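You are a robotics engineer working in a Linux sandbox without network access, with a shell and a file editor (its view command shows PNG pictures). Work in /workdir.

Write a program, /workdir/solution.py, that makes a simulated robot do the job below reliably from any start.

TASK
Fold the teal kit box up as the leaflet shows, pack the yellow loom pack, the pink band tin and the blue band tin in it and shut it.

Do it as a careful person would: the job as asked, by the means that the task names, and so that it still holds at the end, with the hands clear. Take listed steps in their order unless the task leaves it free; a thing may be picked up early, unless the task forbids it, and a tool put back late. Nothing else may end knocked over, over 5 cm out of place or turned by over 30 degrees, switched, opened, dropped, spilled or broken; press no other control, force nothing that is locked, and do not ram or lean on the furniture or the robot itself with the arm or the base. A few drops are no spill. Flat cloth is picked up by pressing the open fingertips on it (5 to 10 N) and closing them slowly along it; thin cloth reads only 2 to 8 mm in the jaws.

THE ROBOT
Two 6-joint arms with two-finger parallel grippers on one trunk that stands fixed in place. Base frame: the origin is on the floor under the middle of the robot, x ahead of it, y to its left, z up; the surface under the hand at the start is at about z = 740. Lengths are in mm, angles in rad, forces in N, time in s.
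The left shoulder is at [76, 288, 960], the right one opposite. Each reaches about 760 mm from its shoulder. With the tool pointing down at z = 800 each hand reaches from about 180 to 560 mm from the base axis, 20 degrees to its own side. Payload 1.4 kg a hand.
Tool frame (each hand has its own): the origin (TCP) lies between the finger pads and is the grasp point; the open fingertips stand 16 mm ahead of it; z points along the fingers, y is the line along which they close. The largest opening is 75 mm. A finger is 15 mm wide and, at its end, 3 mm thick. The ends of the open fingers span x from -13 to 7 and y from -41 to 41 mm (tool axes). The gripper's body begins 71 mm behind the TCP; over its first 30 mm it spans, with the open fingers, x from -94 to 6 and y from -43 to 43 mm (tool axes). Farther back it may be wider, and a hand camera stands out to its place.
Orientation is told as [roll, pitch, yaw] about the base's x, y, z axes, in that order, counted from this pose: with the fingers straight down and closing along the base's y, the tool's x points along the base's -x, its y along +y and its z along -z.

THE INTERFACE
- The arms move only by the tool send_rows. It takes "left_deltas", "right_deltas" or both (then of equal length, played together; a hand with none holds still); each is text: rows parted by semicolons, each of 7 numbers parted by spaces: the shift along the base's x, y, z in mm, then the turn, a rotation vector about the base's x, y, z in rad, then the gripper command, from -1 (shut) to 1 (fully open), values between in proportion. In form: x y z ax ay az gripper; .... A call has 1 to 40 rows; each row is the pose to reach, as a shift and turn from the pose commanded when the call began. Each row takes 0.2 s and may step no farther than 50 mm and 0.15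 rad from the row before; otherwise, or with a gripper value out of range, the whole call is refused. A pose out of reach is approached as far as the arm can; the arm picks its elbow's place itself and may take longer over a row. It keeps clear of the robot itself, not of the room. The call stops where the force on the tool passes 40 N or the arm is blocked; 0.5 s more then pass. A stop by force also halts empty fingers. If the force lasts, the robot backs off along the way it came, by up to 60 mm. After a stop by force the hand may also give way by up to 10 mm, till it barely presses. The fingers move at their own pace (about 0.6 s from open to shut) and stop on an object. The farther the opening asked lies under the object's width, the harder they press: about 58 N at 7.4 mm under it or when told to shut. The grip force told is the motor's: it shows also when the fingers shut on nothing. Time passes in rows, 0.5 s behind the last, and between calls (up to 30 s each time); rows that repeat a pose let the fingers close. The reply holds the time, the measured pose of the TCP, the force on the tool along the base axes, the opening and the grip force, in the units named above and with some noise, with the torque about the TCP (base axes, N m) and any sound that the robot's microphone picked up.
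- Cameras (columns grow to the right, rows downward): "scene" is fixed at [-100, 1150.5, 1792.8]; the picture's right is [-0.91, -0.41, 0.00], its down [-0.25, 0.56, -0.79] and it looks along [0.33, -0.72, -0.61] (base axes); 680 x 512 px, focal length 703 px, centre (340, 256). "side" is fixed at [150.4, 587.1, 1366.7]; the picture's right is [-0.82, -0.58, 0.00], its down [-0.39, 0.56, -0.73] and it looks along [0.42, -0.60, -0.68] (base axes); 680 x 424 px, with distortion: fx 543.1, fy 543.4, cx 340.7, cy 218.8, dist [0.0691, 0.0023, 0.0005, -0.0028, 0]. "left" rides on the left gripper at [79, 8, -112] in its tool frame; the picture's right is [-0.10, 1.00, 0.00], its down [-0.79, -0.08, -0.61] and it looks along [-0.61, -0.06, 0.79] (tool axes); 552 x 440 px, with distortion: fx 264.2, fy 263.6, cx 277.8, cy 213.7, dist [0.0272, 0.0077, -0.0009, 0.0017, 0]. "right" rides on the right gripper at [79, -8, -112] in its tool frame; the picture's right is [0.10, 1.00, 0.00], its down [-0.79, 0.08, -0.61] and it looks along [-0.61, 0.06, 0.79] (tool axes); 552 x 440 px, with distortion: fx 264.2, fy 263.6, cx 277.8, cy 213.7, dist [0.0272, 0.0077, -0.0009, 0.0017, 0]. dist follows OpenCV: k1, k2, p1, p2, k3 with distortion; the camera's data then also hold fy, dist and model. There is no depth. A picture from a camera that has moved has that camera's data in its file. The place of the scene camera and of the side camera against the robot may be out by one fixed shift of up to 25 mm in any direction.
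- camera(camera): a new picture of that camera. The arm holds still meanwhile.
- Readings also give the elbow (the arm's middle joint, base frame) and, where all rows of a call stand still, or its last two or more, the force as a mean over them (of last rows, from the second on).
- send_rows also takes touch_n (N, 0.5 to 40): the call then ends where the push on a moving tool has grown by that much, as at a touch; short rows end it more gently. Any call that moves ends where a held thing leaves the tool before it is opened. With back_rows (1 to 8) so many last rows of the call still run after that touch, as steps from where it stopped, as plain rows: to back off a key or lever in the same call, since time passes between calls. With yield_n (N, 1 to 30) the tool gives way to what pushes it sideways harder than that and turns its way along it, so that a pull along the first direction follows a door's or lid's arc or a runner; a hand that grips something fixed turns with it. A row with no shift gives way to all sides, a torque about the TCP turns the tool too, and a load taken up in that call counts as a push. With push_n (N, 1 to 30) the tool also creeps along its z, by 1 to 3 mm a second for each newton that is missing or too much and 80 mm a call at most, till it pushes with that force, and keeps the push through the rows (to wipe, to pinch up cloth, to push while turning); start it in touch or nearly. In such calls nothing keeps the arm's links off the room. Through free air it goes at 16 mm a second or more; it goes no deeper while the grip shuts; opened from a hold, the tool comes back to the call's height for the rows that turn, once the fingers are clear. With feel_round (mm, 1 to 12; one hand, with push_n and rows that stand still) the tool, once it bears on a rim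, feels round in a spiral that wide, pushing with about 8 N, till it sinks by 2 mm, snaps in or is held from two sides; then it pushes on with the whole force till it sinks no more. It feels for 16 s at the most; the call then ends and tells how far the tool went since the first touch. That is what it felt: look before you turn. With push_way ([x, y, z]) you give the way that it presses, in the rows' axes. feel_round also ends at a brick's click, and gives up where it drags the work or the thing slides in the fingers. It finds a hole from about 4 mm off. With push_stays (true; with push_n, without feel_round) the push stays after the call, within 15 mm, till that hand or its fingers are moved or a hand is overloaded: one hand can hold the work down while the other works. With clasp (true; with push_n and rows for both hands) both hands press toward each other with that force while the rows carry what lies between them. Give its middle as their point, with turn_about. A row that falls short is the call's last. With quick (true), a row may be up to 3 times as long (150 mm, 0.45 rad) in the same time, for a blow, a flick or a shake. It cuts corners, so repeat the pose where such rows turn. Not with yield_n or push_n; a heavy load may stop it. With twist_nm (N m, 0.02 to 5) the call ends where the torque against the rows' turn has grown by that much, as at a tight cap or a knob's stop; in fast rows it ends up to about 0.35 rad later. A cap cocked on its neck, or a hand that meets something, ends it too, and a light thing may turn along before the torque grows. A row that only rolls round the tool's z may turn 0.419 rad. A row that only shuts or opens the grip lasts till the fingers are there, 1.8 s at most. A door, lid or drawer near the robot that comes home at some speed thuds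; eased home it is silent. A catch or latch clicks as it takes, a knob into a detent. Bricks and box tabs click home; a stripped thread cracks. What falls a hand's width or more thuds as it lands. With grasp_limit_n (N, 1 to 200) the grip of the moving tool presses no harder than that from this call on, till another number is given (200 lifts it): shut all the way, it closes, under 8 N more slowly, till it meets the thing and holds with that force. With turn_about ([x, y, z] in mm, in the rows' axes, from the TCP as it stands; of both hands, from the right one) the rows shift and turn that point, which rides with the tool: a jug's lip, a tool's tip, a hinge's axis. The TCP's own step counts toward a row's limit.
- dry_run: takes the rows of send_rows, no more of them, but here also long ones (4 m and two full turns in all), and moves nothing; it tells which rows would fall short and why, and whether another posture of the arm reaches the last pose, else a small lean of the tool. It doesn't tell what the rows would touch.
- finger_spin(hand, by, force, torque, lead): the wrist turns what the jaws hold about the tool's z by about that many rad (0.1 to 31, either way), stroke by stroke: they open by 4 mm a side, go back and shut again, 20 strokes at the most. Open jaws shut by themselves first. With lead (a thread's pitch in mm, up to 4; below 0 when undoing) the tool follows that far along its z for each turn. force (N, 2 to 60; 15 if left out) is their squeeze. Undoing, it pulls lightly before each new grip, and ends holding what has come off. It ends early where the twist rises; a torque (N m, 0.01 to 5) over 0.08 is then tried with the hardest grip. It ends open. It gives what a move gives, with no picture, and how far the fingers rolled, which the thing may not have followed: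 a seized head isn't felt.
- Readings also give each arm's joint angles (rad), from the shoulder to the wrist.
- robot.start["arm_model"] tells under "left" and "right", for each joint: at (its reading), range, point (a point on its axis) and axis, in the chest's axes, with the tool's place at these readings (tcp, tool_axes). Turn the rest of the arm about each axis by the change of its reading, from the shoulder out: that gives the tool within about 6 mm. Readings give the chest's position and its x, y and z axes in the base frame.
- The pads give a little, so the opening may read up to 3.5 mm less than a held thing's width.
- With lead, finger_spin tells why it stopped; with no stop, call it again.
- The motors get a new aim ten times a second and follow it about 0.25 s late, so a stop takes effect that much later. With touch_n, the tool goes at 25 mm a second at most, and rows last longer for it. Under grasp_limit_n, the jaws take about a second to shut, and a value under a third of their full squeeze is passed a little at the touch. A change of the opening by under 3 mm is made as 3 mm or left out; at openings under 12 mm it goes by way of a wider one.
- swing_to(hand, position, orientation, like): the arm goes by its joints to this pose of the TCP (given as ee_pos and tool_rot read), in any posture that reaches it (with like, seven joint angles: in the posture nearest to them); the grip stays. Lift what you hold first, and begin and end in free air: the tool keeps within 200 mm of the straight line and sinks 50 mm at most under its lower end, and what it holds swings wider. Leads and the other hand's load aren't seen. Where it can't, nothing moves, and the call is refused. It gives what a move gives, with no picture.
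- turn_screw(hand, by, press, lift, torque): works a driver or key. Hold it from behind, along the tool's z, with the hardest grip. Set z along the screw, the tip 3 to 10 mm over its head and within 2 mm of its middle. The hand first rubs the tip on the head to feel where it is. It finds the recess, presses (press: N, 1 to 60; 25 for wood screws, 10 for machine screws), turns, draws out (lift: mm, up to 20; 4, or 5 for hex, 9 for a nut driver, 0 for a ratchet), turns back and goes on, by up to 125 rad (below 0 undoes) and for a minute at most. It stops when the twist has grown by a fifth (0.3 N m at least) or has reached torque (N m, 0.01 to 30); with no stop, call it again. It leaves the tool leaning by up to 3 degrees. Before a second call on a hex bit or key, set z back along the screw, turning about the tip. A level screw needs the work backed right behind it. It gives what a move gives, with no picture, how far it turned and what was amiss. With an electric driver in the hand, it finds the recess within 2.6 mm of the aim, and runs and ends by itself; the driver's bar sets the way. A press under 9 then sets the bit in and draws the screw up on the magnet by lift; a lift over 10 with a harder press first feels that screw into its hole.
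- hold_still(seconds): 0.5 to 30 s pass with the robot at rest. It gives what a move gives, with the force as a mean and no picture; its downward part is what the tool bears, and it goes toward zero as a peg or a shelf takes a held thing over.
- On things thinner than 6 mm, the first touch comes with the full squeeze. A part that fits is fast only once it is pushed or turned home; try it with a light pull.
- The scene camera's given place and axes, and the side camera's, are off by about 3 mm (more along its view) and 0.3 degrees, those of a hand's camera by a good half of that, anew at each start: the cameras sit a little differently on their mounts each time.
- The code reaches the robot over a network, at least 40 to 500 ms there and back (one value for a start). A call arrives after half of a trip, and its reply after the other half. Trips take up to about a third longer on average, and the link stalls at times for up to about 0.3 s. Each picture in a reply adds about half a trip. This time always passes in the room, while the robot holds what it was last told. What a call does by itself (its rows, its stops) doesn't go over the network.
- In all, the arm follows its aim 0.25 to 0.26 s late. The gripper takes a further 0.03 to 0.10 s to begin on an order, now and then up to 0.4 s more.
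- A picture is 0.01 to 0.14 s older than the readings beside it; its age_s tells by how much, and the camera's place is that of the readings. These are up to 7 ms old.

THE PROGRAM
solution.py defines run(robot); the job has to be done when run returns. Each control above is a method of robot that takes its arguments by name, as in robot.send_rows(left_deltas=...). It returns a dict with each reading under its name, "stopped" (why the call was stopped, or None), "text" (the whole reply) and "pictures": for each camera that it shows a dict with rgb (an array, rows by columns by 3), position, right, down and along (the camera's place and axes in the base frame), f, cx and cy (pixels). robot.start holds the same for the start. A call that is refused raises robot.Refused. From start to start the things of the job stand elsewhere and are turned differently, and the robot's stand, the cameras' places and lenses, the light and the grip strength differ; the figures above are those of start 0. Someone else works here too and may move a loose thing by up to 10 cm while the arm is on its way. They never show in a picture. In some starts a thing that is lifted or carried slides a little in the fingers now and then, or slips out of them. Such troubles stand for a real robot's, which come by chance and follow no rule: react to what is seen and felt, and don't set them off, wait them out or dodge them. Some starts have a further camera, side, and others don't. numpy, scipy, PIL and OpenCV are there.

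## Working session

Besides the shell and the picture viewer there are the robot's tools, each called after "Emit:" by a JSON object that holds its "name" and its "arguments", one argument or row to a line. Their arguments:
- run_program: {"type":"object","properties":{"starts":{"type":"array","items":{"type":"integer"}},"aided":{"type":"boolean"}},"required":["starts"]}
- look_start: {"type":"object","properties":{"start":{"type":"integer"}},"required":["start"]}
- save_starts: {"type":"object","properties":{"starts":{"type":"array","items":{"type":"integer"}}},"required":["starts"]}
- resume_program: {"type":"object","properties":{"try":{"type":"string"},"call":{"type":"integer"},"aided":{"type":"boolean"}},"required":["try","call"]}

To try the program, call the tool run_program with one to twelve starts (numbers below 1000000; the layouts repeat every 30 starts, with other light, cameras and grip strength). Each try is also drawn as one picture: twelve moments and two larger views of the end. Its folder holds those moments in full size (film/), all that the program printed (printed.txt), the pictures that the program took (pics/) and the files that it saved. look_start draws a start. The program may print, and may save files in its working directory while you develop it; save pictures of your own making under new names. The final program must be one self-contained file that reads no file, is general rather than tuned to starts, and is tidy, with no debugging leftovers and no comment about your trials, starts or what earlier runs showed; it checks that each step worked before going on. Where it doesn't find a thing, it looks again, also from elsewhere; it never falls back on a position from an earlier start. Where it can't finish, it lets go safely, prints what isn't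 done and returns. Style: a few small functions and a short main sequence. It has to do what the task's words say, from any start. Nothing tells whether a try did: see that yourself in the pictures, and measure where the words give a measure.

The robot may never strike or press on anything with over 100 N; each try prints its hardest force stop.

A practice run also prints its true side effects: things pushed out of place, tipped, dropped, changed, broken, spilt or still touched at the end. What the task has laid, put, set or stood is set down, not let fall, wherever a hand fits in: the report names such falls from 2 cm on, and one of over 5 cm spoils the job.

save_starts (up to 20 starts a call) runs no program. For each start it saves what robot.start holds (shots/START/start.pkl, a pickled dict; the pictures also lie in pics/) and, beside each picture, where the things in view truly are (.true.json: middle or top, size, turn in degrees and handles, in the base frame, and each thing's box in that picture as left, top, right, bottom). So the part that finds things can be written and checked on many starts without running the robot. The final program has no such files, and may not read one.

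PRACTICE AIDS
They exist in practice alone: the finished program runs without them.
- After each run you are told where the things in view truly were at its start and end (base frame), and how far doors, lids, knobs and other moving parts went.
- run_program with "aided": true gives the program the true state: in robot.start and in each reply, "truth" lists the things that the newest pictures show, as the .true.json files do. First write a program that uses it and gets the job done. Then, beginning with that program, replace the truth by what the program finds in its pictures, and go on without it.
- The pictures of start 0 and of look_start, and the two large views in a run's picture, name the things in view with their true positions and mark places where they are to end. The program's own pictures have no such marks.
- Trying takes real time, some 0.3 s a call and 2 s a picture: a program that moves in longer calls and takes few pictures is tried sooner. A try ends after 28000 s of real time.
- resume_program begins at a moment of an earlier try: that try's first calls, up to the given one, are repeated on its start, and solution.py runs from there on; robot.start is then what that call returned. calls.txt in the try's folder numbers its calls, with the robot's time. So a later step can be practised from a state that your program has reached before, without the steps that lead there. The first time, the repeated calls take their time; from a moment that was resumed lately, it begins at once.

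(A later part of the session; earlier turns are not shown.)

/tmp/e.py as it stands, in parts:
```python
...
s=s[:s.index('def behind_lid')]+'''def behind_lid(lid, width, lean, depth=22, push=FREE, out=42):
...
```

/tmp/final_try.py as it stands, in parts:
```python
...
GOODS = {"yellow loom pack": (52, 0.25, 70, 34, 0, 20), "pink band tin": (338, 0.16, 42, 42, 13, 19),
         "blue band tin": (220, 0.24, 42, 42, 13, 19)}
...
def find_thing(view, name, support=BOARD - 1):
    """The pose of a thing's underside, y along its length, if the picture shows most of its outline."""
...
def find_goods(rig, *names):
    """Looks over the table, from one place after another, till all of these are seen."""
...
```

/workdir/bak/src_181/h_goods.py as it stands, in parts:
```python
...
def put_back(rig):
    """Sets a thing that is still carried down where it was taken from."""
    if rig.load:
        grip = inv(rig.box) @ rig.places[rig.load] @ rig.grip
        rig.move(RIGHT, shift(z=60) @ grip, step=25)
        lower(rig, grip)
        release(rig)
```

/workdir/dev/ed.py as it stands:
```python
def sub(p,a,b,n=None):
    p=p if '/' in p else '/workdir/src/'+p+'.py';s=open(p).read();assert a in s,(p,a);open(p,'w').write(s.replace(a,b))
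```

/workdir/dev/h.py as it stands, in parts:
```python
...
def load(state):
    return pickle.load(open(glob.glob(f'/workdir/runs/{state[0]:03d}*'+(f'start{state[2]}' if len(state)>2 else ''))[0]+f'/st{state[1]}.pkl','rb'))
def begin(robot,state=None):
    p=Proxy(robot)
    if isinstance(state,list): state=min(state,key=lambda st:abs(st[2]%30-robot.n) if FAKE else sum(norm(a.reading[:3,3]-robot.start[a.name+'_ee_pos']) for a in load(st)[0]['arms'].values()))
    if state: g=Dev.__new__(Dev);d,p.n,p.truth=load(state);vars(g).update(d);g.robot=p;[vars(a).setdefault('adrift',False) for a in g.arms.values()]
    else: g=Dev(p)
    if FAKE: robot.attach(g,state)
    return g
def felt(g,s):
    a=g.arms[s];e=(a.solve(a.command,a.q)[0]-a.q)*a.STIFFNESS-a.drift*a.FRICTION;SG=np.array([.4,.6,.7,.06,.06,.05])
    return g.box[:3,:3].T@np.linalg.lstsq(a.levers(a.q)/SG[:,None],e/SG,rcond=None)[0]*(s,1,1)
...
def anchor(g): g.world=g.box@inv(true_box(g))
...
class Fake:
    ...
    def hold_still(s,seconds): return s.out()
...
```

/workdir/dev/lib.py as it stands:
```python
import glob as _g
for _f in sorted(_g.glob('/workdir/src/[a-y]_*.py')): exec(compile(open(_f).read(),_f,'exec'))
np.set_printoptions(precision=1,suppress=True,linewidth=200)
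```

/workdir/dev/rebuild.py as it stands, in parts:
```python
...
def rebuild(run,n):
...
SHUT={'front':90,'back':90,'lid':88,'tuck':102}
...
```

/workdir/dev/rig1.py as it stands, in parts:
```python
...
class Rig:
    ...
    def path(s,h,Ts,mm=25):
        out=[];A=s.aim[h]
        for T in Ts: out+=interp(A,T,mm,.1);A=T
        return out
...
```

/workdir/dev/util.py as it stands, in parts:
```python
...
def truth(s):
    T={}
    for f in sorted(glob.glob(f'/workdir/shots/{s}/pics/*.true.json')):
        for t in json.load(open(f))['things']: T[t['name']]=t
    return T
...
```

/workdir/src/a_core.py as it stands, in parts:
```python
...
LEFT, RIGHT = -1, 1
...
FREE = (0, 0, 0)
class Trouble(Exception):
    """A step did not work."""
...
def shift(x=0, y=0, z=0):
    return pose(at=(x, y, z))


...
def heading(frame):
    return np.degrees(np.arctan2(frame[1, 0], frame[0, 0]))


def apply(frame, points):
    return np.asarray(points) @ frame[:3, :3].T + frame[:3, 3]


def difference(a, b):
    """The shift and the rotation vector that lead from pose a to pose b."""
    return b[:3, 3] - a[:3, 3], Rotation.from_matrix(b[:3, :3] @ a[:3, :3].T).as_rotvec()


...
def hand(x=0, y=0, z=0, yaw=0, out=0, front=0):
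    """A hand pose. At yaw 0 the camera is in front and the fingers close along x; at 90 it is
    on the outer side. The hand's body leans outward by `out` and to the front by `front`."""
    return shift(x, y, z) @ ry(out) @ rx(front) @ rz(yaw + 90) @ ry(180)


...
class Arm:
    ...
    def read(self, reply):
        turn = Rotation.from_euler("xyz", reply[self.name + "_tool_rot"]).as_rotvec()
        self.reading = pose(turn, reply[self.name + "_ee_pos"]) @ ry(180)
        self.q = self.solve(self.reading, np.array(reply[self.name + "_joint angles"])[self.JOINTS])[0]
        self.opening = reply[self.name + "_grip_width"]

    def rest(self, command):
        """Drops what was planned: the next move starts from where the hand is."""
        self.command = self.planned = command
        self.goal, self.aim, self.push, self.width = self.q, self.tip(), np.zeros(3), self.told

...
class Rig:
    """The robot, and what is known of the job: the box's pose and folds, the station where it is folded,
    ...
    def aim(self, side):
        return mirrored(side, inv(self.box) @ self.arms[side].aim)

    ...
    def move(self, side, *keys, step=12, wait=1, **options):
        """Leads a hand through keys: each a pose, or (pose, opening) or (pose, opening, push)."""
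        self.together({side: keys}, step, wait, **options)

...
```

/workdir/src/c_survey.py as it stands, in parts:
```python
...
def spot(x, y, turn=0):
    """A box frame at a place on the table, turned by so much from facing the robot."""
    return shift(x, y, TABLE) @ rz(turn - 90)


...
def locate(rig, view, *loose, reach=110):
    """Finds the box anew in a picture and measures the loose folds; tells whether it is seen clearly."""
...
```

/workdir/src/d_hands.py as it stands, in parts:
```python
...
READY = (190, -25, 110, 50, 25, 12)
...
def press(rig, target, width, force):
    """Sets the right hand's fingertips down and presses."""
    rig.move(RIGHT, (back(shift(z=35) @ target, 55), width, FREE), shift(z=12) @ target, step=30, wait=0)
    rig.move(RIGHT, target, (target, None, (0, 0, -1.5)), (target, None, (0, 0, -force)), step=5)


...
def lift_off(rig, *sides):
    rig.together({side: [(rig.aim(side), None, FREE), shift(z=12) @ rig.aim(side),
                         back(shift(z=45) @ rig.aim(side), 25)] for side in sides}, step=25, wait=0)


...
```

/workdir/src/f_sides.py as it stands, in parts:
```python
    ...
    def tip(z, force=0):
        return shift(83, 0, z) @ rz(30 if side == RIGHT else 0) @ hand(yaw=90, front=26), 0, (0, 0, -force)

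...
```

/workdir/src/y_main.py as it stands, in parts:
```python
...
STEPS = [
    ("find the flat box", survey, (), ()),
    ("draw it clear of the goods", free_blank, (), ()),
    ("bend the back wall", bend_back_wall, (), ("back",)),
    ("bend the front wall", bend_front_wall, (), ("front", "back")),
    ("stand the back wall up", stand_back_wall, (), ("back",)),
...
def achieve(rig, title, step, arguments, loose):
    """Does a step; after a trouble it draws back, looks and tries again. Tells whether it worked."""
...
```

View /tmp/m446.png

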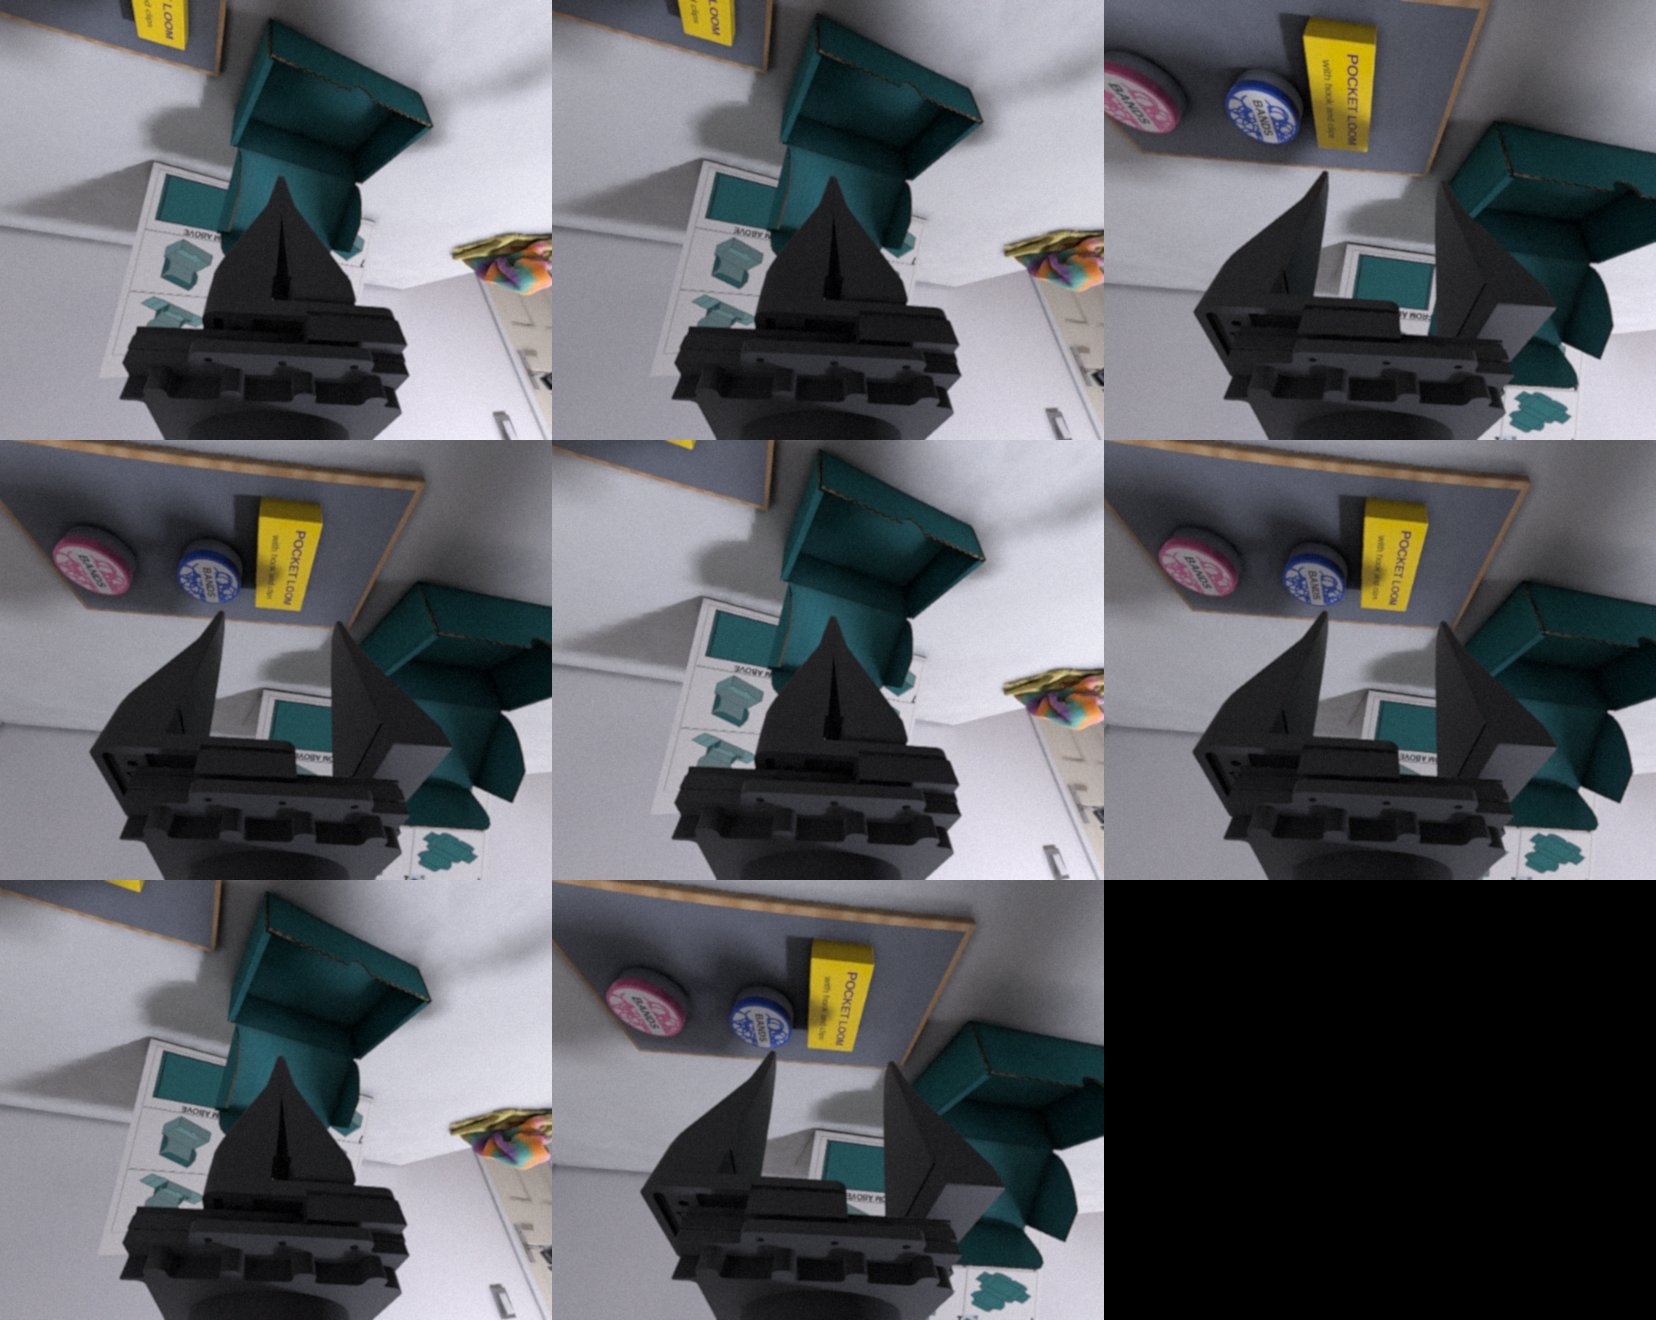

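```bash
cd /workdir; python3 - <<'E'
import sys;sys.path.insert(0,'dev')
from ed import sub
sub('h_goods','''def grip_on(rig, name, place):
    """The hand's pose on a thing: leaning as it will in the box, with the camera clear of the trunk."""
''','''def way_out(name, grip, neighbours):
    """How far a thing has to slide along the jaws' line for a finger to fit between it and its neighbour."""
    room = GOODS[name][3] / 2 + 43
    for across, along, _ in (apply(inv(grip), place[:3, 3]) for place in neighbours):
        if abs(across) < 33 and abs(along) < room:
            return along - np.sign(along) * (room + 9)
    return 0


def grip_on(rig, name, place, neighbours=()):
    """The hand's pose on a thing: leaning as it will in the box, with the camera clear of the trunk."""
''')
sub('h_goods','''        options = [(norm(q - easy), grip) for above, q, grip in postures if above is not None and q is not None]
''','''        options = [(norm(q - easy) + abs(way_out(name, grip, neighbours)), grip)
                   for above, q, grip in postures if above is not None and q is not None]
''')
sub('h_goods','''def take(rig, name):
    """Goes over a thing, looks again from there till it is where it was thought to be, and grips it gently."""
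    width = GOODS[name][3]
    rig.move(RIGHT, hand(*READY), step=30, wait=0)
    for _ in range(4):
        expected = rig.places[name]
        rig.move(RIGHT, (shift(z=60) @ grip_on(rig, name, expected), width + 28, FREE), step=30, wait=2)
        place = find_thing(rig.view(RIGHT), name)
        if place is None:
            find_goods(rig, name)
        else:
            rig.places[name] = place
        if norm(difference(rig.places[name], expected)[0]) < 15:
            break
    else:
        raise Trouble(f"the {name} does not lie still")
    grip = grip_on(rig, name, rig.places[name])
''','''def go_over(rig, name):
    """Looks at a thing from above it, till it is where it was thought to be; returns the grip and its way out."""
    neighbours = []
    for _ in range(4):
        expected = rig.places[name]
        above = shift(z=60) @ grip_on(rig, name, expected, neighbours)
        rig.move(RIGHT, (above, GOODS[name][3] + 28, FREE), step=30, wait=2)
        view = rig.view(RIGHT)
        seen = {thing: find_thing(view, thing) for thing in GOODS}
        neighbours = [place for thing, place in seen.items() if thing != name and place is not None]
        if seen[name] is None:
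            find_goods(rig, name)
        else:
            rig.places[name] = seen[name]
        if norm(difference(rig.places[name], expected)[0]) < 15:
            grip = grip_on(rig, name, rig.places[name], neighbours)
            return grip, way_out(name, rig.box @ grip, neighbours)
    raise Trouble(f"the {name} does not lie still")


def make_room(rig, name, grip, way):
    """Slides a thing away from its neighbour under the fingertips."""
    top = shift(z=GOODS[name][5] - 3) @ grip
    push = 2 * np.sign(way) * top[:3, 1] - (0, 0, 4)
    press(rig, top, 14, 4)
    rig.move(RIGHT, (top, None, push), top @ shift(0, way), step=6)
    rig.arms[RIGHT].aim = rig.arms[RIGHT].tip()
    lift_off(rig, RIGHT)


def take(rig, name):
    """Grips a thing gently and lifts it."""
    width = GOODS[name][3]
    rig.move(RIGHT, hand(*READY), step=30, wait=0)
    grip, way = go_over(rig, name)
    if way:
        make_room(rig, name, grip, way)
        grip, _ = go_over(rig, name)
''')
E
cat > /tmp/rb446.py <<'E'
import sys;sys.path.insert(0,'/workdir/dev')
from rebuild import *
g,view,files=rebuild(181,446)
print([a.error.round(3) for a in g.arms.values()])
g.folds=dict(SHUT);g.folds.update(lid=-44,tuck=70);g.box=spot(375,74,4)
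v=view(RIGHT,'/workdir/runs/181_start446/pics/477_right.png')
print(locate(g,v,'lid'),g.folds['lid'],g.box[:3,3],heading(g.box))
for p in (482,485,521,557):
    v=view(RIGHT,f'/workdir/runs/181_start446/pics/{p}_right.png')
    seen={n:find_thing(v,n) for n in GOODS}
    print(p,{n[:4]:None if s is None else s[:2,3].round() for n,s in seen.items()})
    n='yellow loom pack';nb=[s for k,s in seen.items() if k!=n and s is not None]
    grip=grip_on(g,n,seen[n],nb);print('   way',way_out(n,g.box@grip,nb),(g.box@grip)[:3,1].round(2))
    if p==482: g.places=seen
g.goods_edge=-91
del g.view,g.together
pickle.dump(({k:v for k,v in vars(g).items() if k!='robot'},433,{}),open('/workdir/runs/181_start446/st433.pkl','wb'))
E
python3 /tmp/rb446.py; sed -n 1,200p src/c_survey.py | grep -n "def \|learn"
```

```text
[array([-0. , -0. , -0. ,  0. ,  0. ,  0. ,  0. , -0. , -0. , -5.8, -0.4, -1.8, -0. ,  0. , -0. ,  2.4,  0. , -0.9]), array([-0. ,  0. ,  0. ,  0. , -0. , -0. , -0. , -0. ,  0. ,  5.8,  0.4,  2.4, -0. , -0. , -0. , -0.5,  0. , -0. ])]
True -46.86159017740726 [375.8  79.9 740. ] -85.8705376929109
482 {'yell': array([ 336., -120.]), 'pink': array([ 376., -237.]), 'blue': array([ 360., -165.])}
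   way 19.99347738735247 [-0.2  1.   0. ]
485 {'yell': array([ 337., -119.]), 'pink': array([ 376., -240.]), 'blue': array([ 360., -166.])}
   way 18.24509387670261 [-0.2  1.   0. ]
521 {'yell': array([ 336., -119.]), 'pink': array([ 376., -239.]), 'blue': array([ 361., -165.])}
   way 18.807418095800926 [-0.2  1.   0. ]
557 {'yell': array([ 337., -118.]), 'pink': array([ 377., -239.]), 'blue': array([ 364., -165.])}
   way 17.413447113431573 [-0.2  1.   0. ]
10:def spot(x, y, turn=0):
15:def seen_from(rig, side, frame):
21:def stand_aside(rig, *sides):
29:def locate(rig, view, *loose, reach=110):
45:def look(rig, side, *loose, places=ABOVE):
55:def find_blank(rig, views):
65:def calibrate(rig, side):
66:    """Looks at the blank from several postures to learn where the hand truly is."""
78:            misfit = arm.learn(view.mount, camera)
84:def survey(rig):
```

```bash
cd /workdir; cat > solution.py <<'E'
import sys;sys.path.insert(0,'/workdir/dev')
from h import *
OUT=[]
def where(g,msg):
    g.view('scene');g.view('right')
    OUT.append(msg+' '+' '.join(f"{k[:4]}{[int(v) for v in t['centre']]}/{t['yaw']:.0f}/{t['tilt']}" for k,t in g.robot.truth.items() if k in GOODS or k.endswith('board')))
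_mr=lib.make_room
def mr(g,n,grip,way):
    where(g,f'before slide {way:.0f}');_mr(g,n,grip,way);where(g,'after slide')
lib.make_room=mr
@main
def run(robot):
    g=begin(robot,(181,433,446))
    r=robot.hold_still(seconds=0.5)
    for a in g.arms.values(): a.read(r);a.told=0 if a.opening<2 else a.opening;a.rest(a.reading);a.adrift=True
    g.anchor(LEFT);g.anchor(RIGHT)
    try:
        OUT.append(str(achieve(g,*STEPS[10])));where(g,'loom packed')
        n='pink band tin'
        g.move(RIGHT,hand(*READY),step=30,wait=0)
        grip,way=go_over(g,n)
        d=(inv(g.box@grip)@g.places['blue band tin'])[:3,3];OUT.append(f'way {way} blue at {d}')
        mr(g,n,grip,np.sign(d[1])*(abs(d[1])-44))
        g.move(RIGHT,shift(z=60)@g.aim(RIGHT),hand(*READY),step=30,wait=0)
        OUT.append(str(achieve(g,*STEPS[11])));where(g,'pink packed')
    finally: OPT['end']='\n'.join(OUT)
E
```

```text
(no output)
```

Emit:
{"name": "resume_program", "arguments": {
  "try": "181_start446",
  "call": 433,
  "aided": true
}}

```text
start 446: the program ran to its end; ended at 975 s after 263 calls; force stops 0; side effects: none; picture: runs/183_start446/film.png
truly, at the start (base frame, mm): teal kit box middle [309.0, 174.0, 741.0], turned -113.0 degrees; yellow loom pack middle [350.0, -91.0, 758.0], turned 12.0 degrees; teal kit box inside top [313.0, 173.0, 742.0], turned -113.0 degrees; pink band tin middle [383.0, -238.0, 757.0], turned 12.0 degrees; blue band tin middle [366.0, -165.0, 757.0], turned 12.0 degrees; party goods board middle [366.0, -165.0, 744.0], turned 12.0 degrees; teal kit box right outer wall middle [265.0, 72.0, 741.0], turned to -0.0 degrees (shut 90.0, open 0.0); teal kit box back wall middle [379.0, 144.0, 741.0], turned to -0.0 degrees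 (shut 90.0, open 0.0); teal kit box right back ear middle [336.0, 48.0, 741.0], turned to 0.0 degrees (shut 90.0, open 0.0); teal kit box right wall top middle [255.0, 47.0, 741.0], turned to -0.0 degrees (shut 90.0, open 0.0); teal kit box front wall middle [240.0, 204.0, 741.0], turned to 0.0 degrees (shut 90.0, open 0.0); teal kit box right front ear middle [199.0, 107.0, 741.0], turned to -0.0 degrees (shut 90.0, open 0.0); teal kit box right inner wall middle [244.0, 23.0, 741.0], turned to -0.0 degrees (shut 90.0, open 0.0); teal kit box lid middle [448.0, 115.0, 741.0], turned to -0.0 degrees (shut 90.0, open 0.0); teal kit box right lid wing middle [412.0, 26.0, 741.0], turned to 0.0 degrees (shut 90.0, open 0.0); teal kit box left outer wall middle [353.0, 276.0, 741.0], turned to -0.0 degrees (shut 90.0, open 0.0)
truly, at the end (base frame, mm): teal kit box middle [385.0, 80.0, 741.0], turned -87.0 degrees; yellow loom pack middle [387.0, 78.0, 752.0], turned 3.0 degrees; teal kit box inside top [389.0, 80.0, 742.0], turned -87.0 degrees; pink band tin middle [384.0, 125.0, 751.0], turned 136.0 degrees; blue band tin middle [374.0, -164.0, 757.0], turned 12.0 degrees; teal kit box lid middle [473.0, 85.0, 826.0], turned to -44.2 degrees (shut 90.0, open 0.0); teal kit box right lid wing middle [465.0, 8.0, 840.0], turned to 94.9 degrees (shut 90.0, open 0.0); teal kit box right wall top middle [390.0, -4.0, 791.0], turned to 89.9 degrees (shut 90.0, open 0.0); teal kit box back wall middle [437.0, 83.0, 766.0], turned to 89.0 degrees (shut 90.0, open 0.0); teal kit box tuck flap middle [498.0, 86.0, 881.0], turned to 72.1 degrees (shut 90.0, open 0.0); teal kit box front wall middle [334.0, 77.0, 766.0], turned to 89.4 degrees (shut 90.0, open 0.0); teal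 kit box left lid wing middle [457.0, 161.0, 840.0], turned to 92.4 degrees (shut 90.0, open 0.0); teal kit box right inner wall middle [390.0, -1.0, 767.0], turned to 89.2 degrees (shut 90.0, open 0.0); teal kit box left wall top middle [381.0, 164.0, 791.0], turned to 95.2 degrees (shut 90.0, open 0.0); teal kit box right outer wall middle [390.0, -6.0, 766.0], turned to 89.4 degrees (shut 90.0, open 0.0); teal kit box right back ear middle [419.0, -2.0, 765.0], turned to 89.4 degrees (shut 90.0, open 0.0)
truly, parts that move: teal kit box right outer wall turns from 90 (shut) to 0 (open) degrees: -0 at the start, -0 to 90.6 on the way, 89.4 at the end; teal kit box back wall turns from 90 (shut) to 0 (open) degrees: -0 at the start, -0 to 161.4 on the way, 89 at the end; teal kit box right back ear turns from 90 (shut) to 0 (open) degrees: 0 at the start, -57.5 to 172 on the way, 89.4 at the end; teal kit box right wall top turns from 90 (shut) to 0 (open) degrees: -0 at the start, -0.4 to 90.1 on the way, 89.9 at the end; teal kit box front wall turns from 90 (shut) to 0 (open) degrees: 0 at the start, 0 to 90.7 on the way, 89.4 at the end; teal kit box right front ear turns from 90 (shut) to 0 (open) degrees: -0 at the start, -0 to 172 on the way, 89.4 at the end; teal kit box right inner wall turns from 90 (shut) to 0 (open) degrees: -0 at the start, -0 to 105.5 on the way, 89.2 at the end; teal kit box lid turns from 90 (shut) to 0 (open) degrees: -0 at the start, -82.7 to 44.1 on the way, -44.2 at the end
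before slide 19 yell[341, -120, 758]/12/0 pink[383, -238, 757]/12/0 blue[367, -165, 757]/12/0 part[367, -165, 744]/12/0
after slide yell[341, -119, 758]/11/0 pink[383, -238, 757]/12/0 blue[367, -165, 757]/12/0 part[367, -165, 744]/12/0
before slide 18 yell[341, -119, 758]/11/0 pink[383, -238, 757]/12/0 blue[369, -165, 757]/12/0 part[367, -165, 744]/12/0
after slide yell[341, -119, 758]/11/0 pink[383, -238, 757]/12/0 blue[369, -164, 757]/12/0 part[367, -164, 744]/12/0
before slide 17 yell[342, -119, 758]/11/0 pink[383, -238, 757]/12/0 blue[372, -164, 757]/12/0 part[367, -164, 744]/12/0
after slide yell[342, -118, 758]/11/0 pink[383, -238, 757]/12/0 blue[372, -164, 757]/12/0 part[367, -164, 744]/12/0
before slide 17 yell[342, -118, 758]/11/0 pink[384, -238, 757]/12/0 blue[374, -164, 757]/12/0 part[368, -164, 744]/12/0
after slide yell[342, -118, 758]/11/0 pink[384, -237, 757]/12/0 blue[374, -164, 757]/12/0 part[368, -164, 744]/12/0
True
loom packed yell[384, 77, 752]/4/0 pink[384, -237, 757]/12/0 blue[374, -164, 757]/12/0 part[368, -164, 744]/12/0
way 0 blue at [ 49.8  56.  -18.8]
before slide 12 yell[384, 77, 752]/4/0 pink[384, -237, 757]/12/0 blue[374, -164, 757]/12/0 part[368, -164, 744]/12/0
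after slide yell[384, 77, 752]/4/0 pink[385, -237, 757]/12/0 blue[374, -164, 757]/12/0 part[368, -164, 744]/12/0
True
pink packed yell[387, 78, 752]/3/0 pink[384, 125, 751]/136/0 blue[374, -164, 757]/12/0 part[368, -164, 744]/12/0
Trying to pack the yellow loom pack: a finger came down on the yellow loom pack
at pack:96 take:145
Trying to pack the yellow loom pack: a finger came down on the yellow loom pack
at pack:96 take:145
Trying to pack the yellow loom pack: a finger came down on the yellow loom pack
at pack:96 take:145
```

```bash
cd /workdir; cat runs/183_start446/log.txt | head -30; cat > /tmp/st.py <<'E'
import sys;sys.path.insert(0,'/workdir/dev')
from h import *
run=int(sys.argv[1]);lo,hi=int(sys.argv[2]),int(sys.argv[3])
fs=sorted(int(os.path.basename(f)[2:-4]) for f in glob.glob(f'/workdir/runs/{run}_*/st*.pkl'))
for n in fs:
    if lo<=n<=hi:
        g=Rig.__new__(Rig);vars(g).update(load((run,n))[0]);a=g.arms[RIGHT]
        print(n,'aim',a.aim[:3,3].round(1),'tip',a.tip()[:3,3].round(1),'cmd-read',(a.command-a.reading)[:3,3].round(1),'F',(g.box[:3,:3]@felt(g,RIGHT)).round(1),'w',a.opening)
E
python3 /tmp/st.py 183 433 490
```

```text
 {} [438] box [3. 8. 0.] 0 tilt 0 bw=89 fw=89 l=-44 lwt=95 rbe=89 rfe=89 riw=89 rlw=95 row=89 rwt=90 tf=72
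Trying to pack the yellow loom pack: a finger came down on the yellow loom pack
   at pack:96 take:145
 {} [477] box [-0.  7.  0.] 0 tilt 0 bw=89 fw=89 l=-44 lbe=89 lfe=89 liw=84 llw=95 low=90 lwt=95 tf=72
 {} [488] box [2. 7. 0.] 0 tilt 0 bw=89 fw=89 l=-44 lwt=95 rbe=89 rfe=89 riw=89 rlw=95 row=89 rwt=90 tf=72
Trying to pack the yellow loom pack: a finger came down on the yellow loom pack
   at pack:96 take:145
 {} [527] box [-0.  7.  0.] 0 tilt 0 bw=89 fw=89 l=-44 lbe=89 lfe=89 liw=84 llw=95 low=90 lwt=95 tf=72
 {} [538] box [2. 7. 0.] 0 tilt 0 bw=89 fw=89 l=-44 lwt=95 rbe=89 rfe=89 riw=89 rlw=95 row=89 rwt=90 tf=72
Trying to pack the yellow loom pack: a finger came down on the yellow loom pack
   at pack:96 take:145
 {} [577] box [-0.  7.  0.] 0 tilt 0 bw=89 fw=89 l=-44 lbe=89 lfe=89 liw=84 llw=95 low=90 lwt=95 tf=72
 {} [588] box [2. 7. 0.] 0 tilt 0 bw=89 fw=89 l=-44 lwt=95 rbe=89 rfe=89 riw=89 rlw=95 row=89 rwt=90 tf=72
 {} [623] box [2. 8. 0.] 0 tilt 0 bw=89 fw=89 l=-44 lfe=89 liw=84 low=90 lwt=95 rfe=89 riw=89 row=89 rwt=90
 {} [636] box [2. 6. 0.] 0 tilt 0 bw=89 fw=89 l=-44 llw=95 lwt=95 rbe=89 riw=89 rlw=95 row=89 rwt=90 tf=72
 {} [660] box [3. 7. 0.] 0 tilt 0 bw=89 fw=89 l=-44 lwt=95 rbe=89 rfe=89 riw=89 rlw=95 row=89 rwt=90 tf=72
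 {} [680] box [3. 7. 0.] 0 tilt 0 bw=89 fw=89 l=-44 lbe=89 lfe=89 liw=84 llw=95 low=90 lwt=95 rwt=90 tf=72
 {} [693] box [1. 5. 0.] 0 tilt 0 bw=89 fw=89 l=-44 llw=92 lwt=95 rbe=89 riw=89 rlw=95 row=89 rwt=90 tf=72
435 aim [344.5 -87.7 810.5] tip [344.7 -87.8 810.6] cmd-read [-0.2  0.1 -0.2] F [ 0.  -0.  -0.1] w 61.8
437 aim [335.8   4.9 905. ] tip [336.1   4.8 906.3] cmd-read [-1.8  1.1 -2.3] F [ 0.2  0.1 -0.5] w 0.0
438 aim [335.8   4.9 905. ] tip [336.1   4.8 906.3] cmd-read [-1.8  1.1 -2.3] F [ 0.2  0.1 -0.5] w 0.0
440 aim [ 364.  -110.8  850. ] tip [ 364.8 -110.8  849.3] cmd-read [-1.3 -0.4 -1.9] F [-0.3 -0.3  0.5] w 0.0
442 aim [ 336. -120.  811.] tip [ 334.3 -122.1  809.6] cmd-read [-1.5  0.1 -1.5] F [-0.   0.   0.5] w 62.2
443 aim [ 336. -120.  811.] tip [ 334.3 -122.1  809.6] cmd-read [-1.5  0.1 -1.5] F [-0.   0.   0.5] w 62.2
444 aim [ 336. -120.  811.] tip [ 334.3 -122.1  809.6] cmd-read [-1.5  0.1 -1.5] F [-0.   0.   0.5] w 62.2
445 aim [ 336. -120.  811.] tip [ 334.3 -122.1  809.6] cmd-read [-1.5  0.1 -1.5] F [-0.   0.   0.5] w 62.2
447 aim [ 336. -119.  780.] tip [ 336.1 -118.7  779.7] cmd-read [-1.1 -1.2 -2.2] F [-0.4 -0.2  0.4] w 13.8
449 aim [ 336. -119.  768.] tip [ 334.7 -119.6  770.6] cmd-read [-11.   -7.4 -13.4] F [ 1.   0.5 -7.1] w 13.8
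451 aim [ 332.8 -111.3  771.1] tip [ 332.8 -111.3  771.1] cmd-read [-10.8  14.3  -9.8] F [ 0.4  4.4 -8.2] w 13.8
453 aim [ 324.3 -112.   839.6] tip [ 324.2 -113.1  839.3] cmd-read [0.6 1.7 2.9] F [0.2 0.3 0.1] w 13.8
454 aim [ 324.3 -112.   839.6] tip [ 324.2 -113.1  839.3] cmd-read [0.6 1.7 2.9] F [0.2 0.3 0.1] w 13.8
455 aim [ 324.3 -112.   839.6] tip [ 324.2 -113.1  839.3] cmd-read [0.6 1.7 2.9] F [0.2 0.3 0.1] w 13.8
457 aim [ 336. -119.  811.] tip [ 336.6 -119.3  811.1] cmd-read [-1.5 -0.4 -2.6] F [0.1 0.  0. ] w 62.4
458 aim [ 336. -119.  811.] tip [ 336.6 -119.3  811.1] cmd-read [-1.5 -0.4 -2.6] F [0.1 0.  0. ] w 62.4
460 aim [ 337. -118.  801.] tip [ 336.5 -117.9  800.5] cmd-read [-0.7 -0.7 -2. ] F [0.  0.  0.3] w 62.4
462 aim [ 337. -118.  746.] tip [ 337.9 -118.6  766.1] cmd-read [ -2.5   0.4 -22.5] F [  6.5   4.2 -20.7] w 62.4
464 aim [ 337. -118.  746.] tip [ 337.9 -113.   766.8] cmd-read [ -2.4  -5.  -23.4] F [  6.7   3.8 -20.5] w 74.8
466 aim [ 321.9 -121.2  867.3] tip [ 322.  -122.8  867.9] cmd-read [0.3 2.  1.9] F [ 0.1  0.4 -0.6] w 75.0
468 aim [ 321.9 -121.2  867.3] tip [ 322.  -122.7  867.8] cmd-read [0.3 1.9 2. ] F [ 0.   0.4 -0.5] w 75.0
470 aim [ 321.9 -121.2  867.3] tip [ 322.  -122.7  867.9] cmd-read [0.3 1.9 1.9] F [ 0.1  0.4 -0.6] w 75.0
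472 aim [ 364.  -110.8  850. ] tip [ 363.8 -111.2  850. ] cmd-read [ 0.1  0.2 -0.7] F [ 0.1  0.  -0.2] w 75.0
474 aim [ 310.  -179.5  910. ] tip [ 309.9 -180.4  910.5] cmd-read [0.2 1.  1.9] F [ 0.1  0.1 -0.4] w 75.0
476 aim [ 310.  -179.5  910. ] tip [ 310.1 -180.   910.9] cmd-read [0.1 0.6 1.5] F [ 0.1  0.1 -0.7] w 75.0
477 aim [ 310.  -179.5  910. ] tip [ 310.1 -180.   910.9] cmd-read [0.1 0.6 1.5] F [ 0.1  0.1 -0.7] w 75.0
479 aim [ 310.  -179.5  910. ] tip [ 310.2 -180.   911. ] cmd-read [-0.   0.6  1.4] F [ 0.1  0.1 -0.8] w 75.0
481 aim [ 310.  -179.5  910. ] tip [ 310.2 -179.9  911. ] cmd-read [-0.   0.5  1.4] F [ 0.1  0.1 -0.8] w 75.0
483 aim [ 365.2 -113.9  850. ] tip [ 366.1 -113.8  849.9] cmd-read [ 1.4  0.7 -0. ] F [-0.   0.   0.3] w 75.0
485 aim [ 310.  -182.6  910. ] tip [ 309.2 -182.7  910.3] cmd-read [0.8 0.2 2.2] F [ 0.2  0.1 -0.3] w 75.0
487 aim [335.8   2.4 905. ] tip [336.    3.4 905.3] cmd-read [ 1.3  1.1 -0.7] F [-0.2 -0.3 -0.2] w 0.0
488 aim [335.8   2.4 905. ] tip [336.    3.4 905.3] cmd-read [ 1.3  1.1 -0.7] F [-0.2 -0.3 -0.2] w 0.0
490 aim [ 364.5 -111.4  850. ] tip [ 365.8 -111.1  849.8] cmd-read [-1.8 -0.7 -2.4] F [-0.2 -0.2  0.3] w 0.0
```

```bash
cd /workdir; python3 - <<'E'
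import sys;sys.path.insert(0,'dev')
from ed import sub
sub('h_goods','''    top = shift(z=GOODS[name][5] - 3) @ grip
    push = 2 * np.sign(way) * top[:3, 1] - (0, 0, 4)
    press(rig, top, 14, 4)
    rig.move(RIGHT, (top, None, push), top @ shift(0, way), step=6)
''','''    top = shift(z=GOODS[name][5] - 1) @ grip
    press(rig, top, 14, 3)
    rig.move(RIGHT, (top @ shift(0, way), None, 2 * np.sign(way) * top[:3, 1] - (0, 0, 3)), step=6)
    for _ in range(4):
        left = way - (inv(top) @ rig.tip(RIGHT))[1, 3]
        if left * np.sign(way) > 2:
            rig.move(RIGHT, rig.aim(RIGHT) @ shift(0, left), step=6)
''')
E
```

```text
(no output)
```

Emit:
{"name": "resume_program", "arguments": {
  "try": "181_start446",
  "call": 433,
  "aided": true
}}

```text
start 446: the program ran to its end; ended at 867 s after 165 calls; force stops 0; side effects: none; picture: runs/184_start446/film.png
truly, at the start (base frame, mm): teal kit box middle [309.0, 174.0, 741.0], turned -113.0 degrees; yellow loom pack middle [350.0, -91.0, 758.0], turned 12.0 degrees; teal kit box inside top [313.0, 173.0, 742.0], turned -113.0 degrees; pink band tin middle [383.0, -238.0, 757.0], turned 12.0 degrees; blue band tin middle [366.0, -165.0, 757.0], turned 12.0 degrees; party goods board middle [366.0, -165.0, 744.0], turned 12.0 degrees; teal kit box right outer wall middle [265.0, 72.0, 741.0], turned to -0.0 degrees (shut 90.0, open 0.0); teal kit box back wall middle [379.0, 144.0, 741.0], turned to -0.0 degrees (shut 90.0, open 0.0); teal kit box right back ear middle [336.0, 48.0, 741.0], turned to 0.0 degrees (shut 90.0, open 0.0); teal kit box right wall top middle [255.0, 47.0, 741.0], turned to -0.0 degrees (shut 90.0, open 0.0); teal kit box front wall middle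 [240.0, 204.0, 741.0], turned to 0.0 degrees (shut 90.0, open 0.0); teal kit box right front ear middle [199.0, 107.0, 741.0], turned to -0.0 degrees (shut 90.0, open 0.0); teal kit box right inner wall middle [244.0, 23.0, 741.0], turned to -0.0 degrees (shut 90.0, open 0.0); teal kit box lid middle [448.0, 115.0, 741.0], turned to -0.0 degrees (shut 90.0, open 0.0); teal kit box right lid wing middle [412.0, 26.0, 741.0], turned to 0.0 degrees (shut 90.0, open 0.0); teal kit box left outer wall middle [353.0, 276.0, 741.0], turned to -0.0 degrees (shut 90.0, open 0.0)
truly, at the end (base frame, mm): teal kit box middle [387.0, 81.0, 741.0], turned -88.0 degrees; yellow loom pack middle [387.0, 79.0, 752.0], turned 3.0 degrees; teal kit box inside top [391.0, 81.0, 742.0], turned -88.0 degrees; pink band tin middle [386.0, 125.0, 751.0], turned 137.0 degrees; blue band tin middle [370.0, -165.0, 757.0], turned 13.0 degrees; teal kit box lid middle [474.0, 85.0, 826.0], turned to -44.2 degrees (shut 90.0, open 0.0); teal kit box right lid wing middle [465.0, 8.0, 840.0], turned to 94.9 degrees (shut 90.0, open 0.0); teal kit box right wall top middle [390.0, -2.0, 791.0], turned to 90.0 degrees (shut 90.0, open 0.0); teal kit box back wall middle [438.0, 83.0, 766.0], turned to 89.2 degrees (shut 90.0, open 0.0); teal kit box tuck flap middle [499.0, 86.0, 881.0], turned to 72.2 degrees (shut 90.0, open 0.0); teal kit box front wall middle [336.0, 79.0, 766.0], turned to 89.4 degrees (shut 90.0, open 0.0); teal kit box left lid wing middle [459.0, 161.0, 840.0], turned to 93.0 degrees (shut 90.0, open 0.0); teal kit box right inner wall middle [390.0, 0.0, 767.0], turned to 89.2 degrees (shut 90.0, open 0.0); teal kit box left wall top middle [384.0, 165.0, 791.0],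 turned to 95.2 degrees (shut 90.0, open 0.0); teal kit box right outer wall middle [391.0, -5.0, 766.0], turned to 89.4 degrees (shut 90.0, open 0.0); teal kit box right front ear middle [361.0, -3.0, 765.0], turned to 89.4 degrees (shut 90.0, open 0.0)
truly, parts that move: teal kit box right outer wall turns from 90 (shut) to 0 (open) degrees: -0 at the start, -0 to 89.4 on the way, 89.4 at the end; teal kit box back wall turns from 90 (shut) to 0 (open) degrees: -0 at the start, -0 to 89.2 on the way, 89.2 at the end; teal kit box right back ear turns from 90 (shut) to 0 (open) degrees: 0 at the start, 0 to 89.4 on the way, 89.4 at the end; teal kit box right wall top turns from 90 (shut) to 0 (open) degrees: -0 at the start, -0 to 90 on the way, 90 at the end; teal kit box front wall turns from 90 (shut) to 0 (open) degrees: 0 at the start, 0 to 89.4 on the way, 89.4 at the end; teal kit box right front ear turns from 90 (shut) to 0 (open) degrees: -0 at the start, -0 to 89.4 on the way, 89.4 at the end; teal kit box right inner wall turns from 90 (shut) to 0 (open) degrees: -0 at the start, -0 to 89.2 on the way, 89.2 at the end; teal kit box lid turns from 90 (shut) to 0 (open) degrees: -0 at the start, -44.2 to -0 on the way, -44.2 at the end
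before slide 19 yell[341, -120, 758]/12/0 pink[383, -238, 757]/12/0 blue[367, -165, 757]/12/0 part[367, -165, 744]/12/0
after slide yell[341, -118, 758]/12/0 pink[383, -238, 757]/12/0 blue[367, -165, 757]/12/0 part[367, -165, 744]/12/0
before slide 17 yell[341, -118, 758]/12/0 pink[383, -238, 757]/12/0 blue[369, -165, 757]/12/0 part[367, -165, 744]/12/0
after slide yell[341, -115, 758]/12/0 pink[383, -238, 757]/12/0 blue[369, -164, 757]/12/0 part[367, -165, 744]/12/0
True
loom packed yell[383, 77, 752]/4/0 pink[383, -238, 757]/12/0 blue[370, -165, 757]/13/0 part[367, -165, 744]/12/0
way 0 blue at [ 49.   56.5 -18.4]
before slide 12 yell[383, 77, 752]/4/0 pink[383, -238, 757]/12/0 blue[370, -165, 757]/13/0 part[367, -165, 744]/12/0
after slide yell[383, 77, 752]/4/0 pink[384, -237, 757]/12/0 blue[370, -165, 757]/13/0 part[367, -164, 744]/12/0
True
pink packed yell[387, 79, 752]/3/0 pink[386, 125, 751]/137/0 blue[370, -165, 757]/13/0 part[367, -164, 744]/12/0
Trying to pack the yellow loom pack: a finger came down on the yellow loom pack
at pack:96 take:148
```

```bash
cd /workdir; python3 /tmp/st.py 184 444 468; ls runs/184_start446/pics | tr '\n' ' '
```

```text
444 aim [ 336. -120.  811.] tip [ 333.4 -121.7  809.6] cmd-read [-0.6 -0.3 -1.5] F [-0.  -0.1  0.4] w 62.2
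445 aim [ 336. -120.  811.] tip [ 333.4 -121.7  809.6] cmd-read [-0.6 -0.3 -1.5] F [-0.  -0.1  0.4] w 62.2
447 aim [ 336. -119.  782.] tip [ 336.  -119.4  781. ] cmd-read [-1.1 -0.5 -1.5] F [-0.4 -0.2  0.9] w 13.8
449 aim [ 336. -119.  770.] tip [ 335.1 -119.9  770.7] cmd-read [-8.7 -5.2 -9.4] F [ 0.4  0.1 -4. ] w 13.8
451 aim [ 330.6 -101.1  770.9] tip [ 330.6 -101.1  770.9] cmd-read [-5.8  6.5 -5.8] F [-0.1  2.6 -4.5] w 13.9
453 aim [ 322.1 -102.7  839.4] tip [ 321.7 -103.   839.3] cmd-read [1.1 0.9 2.7] F [ 0.1  0.2 -0.1] w 13.8
454 aim [ 322.1 -102.7  839.4] tip [ 321.7 -103.   839.3] cmd-read [1.1 0.9 2.7] F [ 0.1  0.2 -0.1] w 13.8
455 aim [ 322.1 -102.7  839.4] tip [ 321.7 -103.   839.3] cmd-read [1.1 0.9 2.7] F [ 0.1  0.2 -0.1] w 13.8
457 aim [ 336. -119.  811.] tip [ 336.3 -119.6  811.1] cmd-read [-1.2 -0.3 -2.6] F [ 0.1  0.3 -0.1] w 62.4
458 aim [ 336. -119.  811.] tip [ 336.3 -119.6  811.1] cmd-read [-1.2 -0.3 -2.6] F [ 0.1  0.3 -0.1] w 62.4
460 aim [ 337. -118.  801.] tip [ 336.8 -118.8  800.2] cmd-read [-1.   0.3 -1.7] F [-0.2 -0.1  0.6] w 62.4
462 aim [ 337. -118.  746.] tip [ 337.4 -118.3  766.2] cmd-read [ -2.1   0.3 -22.6] F [  6.6   4.  -20.8] w 62.4
464 aim [ 337. -118.  746.] tip [ 337.5 -112.8  766.4] cmd-read [ -2.   -5.2 -23. ] F [  6.6   3.7 -20.3] w 74.8
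466 aim [ 321.9 -121.2  867.3] tip [ 321.9 -122.9  868.2] cmd-read [0.4 2.1 1.7] F [ 0.2  0.6 -0.8] w 75.0
468 aim [ 321.9 -121.2  867.3] tip [ 322.1 -123.   868.1] cmd-read [0.2 2.2 1.8] F [ 0.1  0.6 -0.7] w 75.0
484_right.json 484_right.png 490_right.json 490_right.png 495_right.json 495_right.png 496_scene.json 496_scene.png 497_right.json 497_right.png 506_scene.json 506_scene.png 507_right.json 507_right.png 510_right.json 510_right.png 529_left.json 529_left.png 541_right.json 541_right.png 546_right.json 546_right.png 547_scene.json 547_scene.png 548_right.json 548_right.png 559_scene.json 559_scene.png 560_right.json 560_right.png 563_right.json 563_right.png 578_right.json 578_right.png 591_right.json 591_right.png 592_scene.json 592_scene.png 593_right.json 593_right.png 598_right.json 598_right.png 599_scene.json 599_scene.png 600_right.json 600_right.png 609_scene.json 609_scene.png 610_right.json 610_right.png 615_right.json 615_right.png 620_right.json 620_right.png 635_right.json 635_right.png 649_right.json 649_right.png 650_scene.json 650_scene.png 651_right.json 651_right.png 
```

```bash
cd /workdir; python3 - <<'E'
import sys,re;sys.path.insert(0,'dev')
p='src/h_goods.py';s=open(p).read()
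a=s.index('def way_out');b=s.index('def grip_on')
s=s[:a]+'''def way_out(name, grip, neighbours):
    """How far a thing has to be pushed along the hand's x for the fingers to pass its neighbour."""
    for across, along, _ in (apply(inv(grip) @ place, (0, 0, 12)) for place in neighbours):
        if abs(across) < 33 and abs(along) < GOODS[name][3] / 2 + 43:
            return across - np.copysign(44, across)
    return 0


'''+s[b:]
a=s.index('def make_room');b=s.index('def take(')
s=s[:a]+'''def make_room(rig, name, grip, way):
    """Pushes a thing past its neighbour with the fingertips."""
    ahead = np.sign(way) * grip[:2, 0] / norm(grip[:2, 0])
    behind = shift(*rig.box[:2, :2] @ ahead * -(GOODS[name][2] / 2 + 26), 4) @ rig.places[name]
    start = grip_on(rig, name, behind)
    rig.move(RIGHT, (shift(z=50) @ start, 14), step=20, wait=0)
    rig.move(RIGHT, start, shift(*ahead * (16 + abs(way))) @ start, step=7)
    rig.move(RIGHT, shift(*ahead * -12, 50) @ rig.aim(RIGHT), wait=0)


'''+s[b:]
open(p,'w').write(s)
s=open('solution.py').read()
s=s.replace("""        mr(g,n,grip,np.sign(d[1])*(abs(d[1])-44))
""","""        w=g.places['blue band tin'][:2,3]-g.places[n][:2,3]
        OUT.append(f'take {n}');take(g,n)
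        g.places[n]=shift(*w*(1-48/norm(w)))@g.places[n];put_back(g);g.lifted.discard(n);where(g,'pink moved')
""")
open('solution.py','w').write(s)
E
```

```text
(no output)
```

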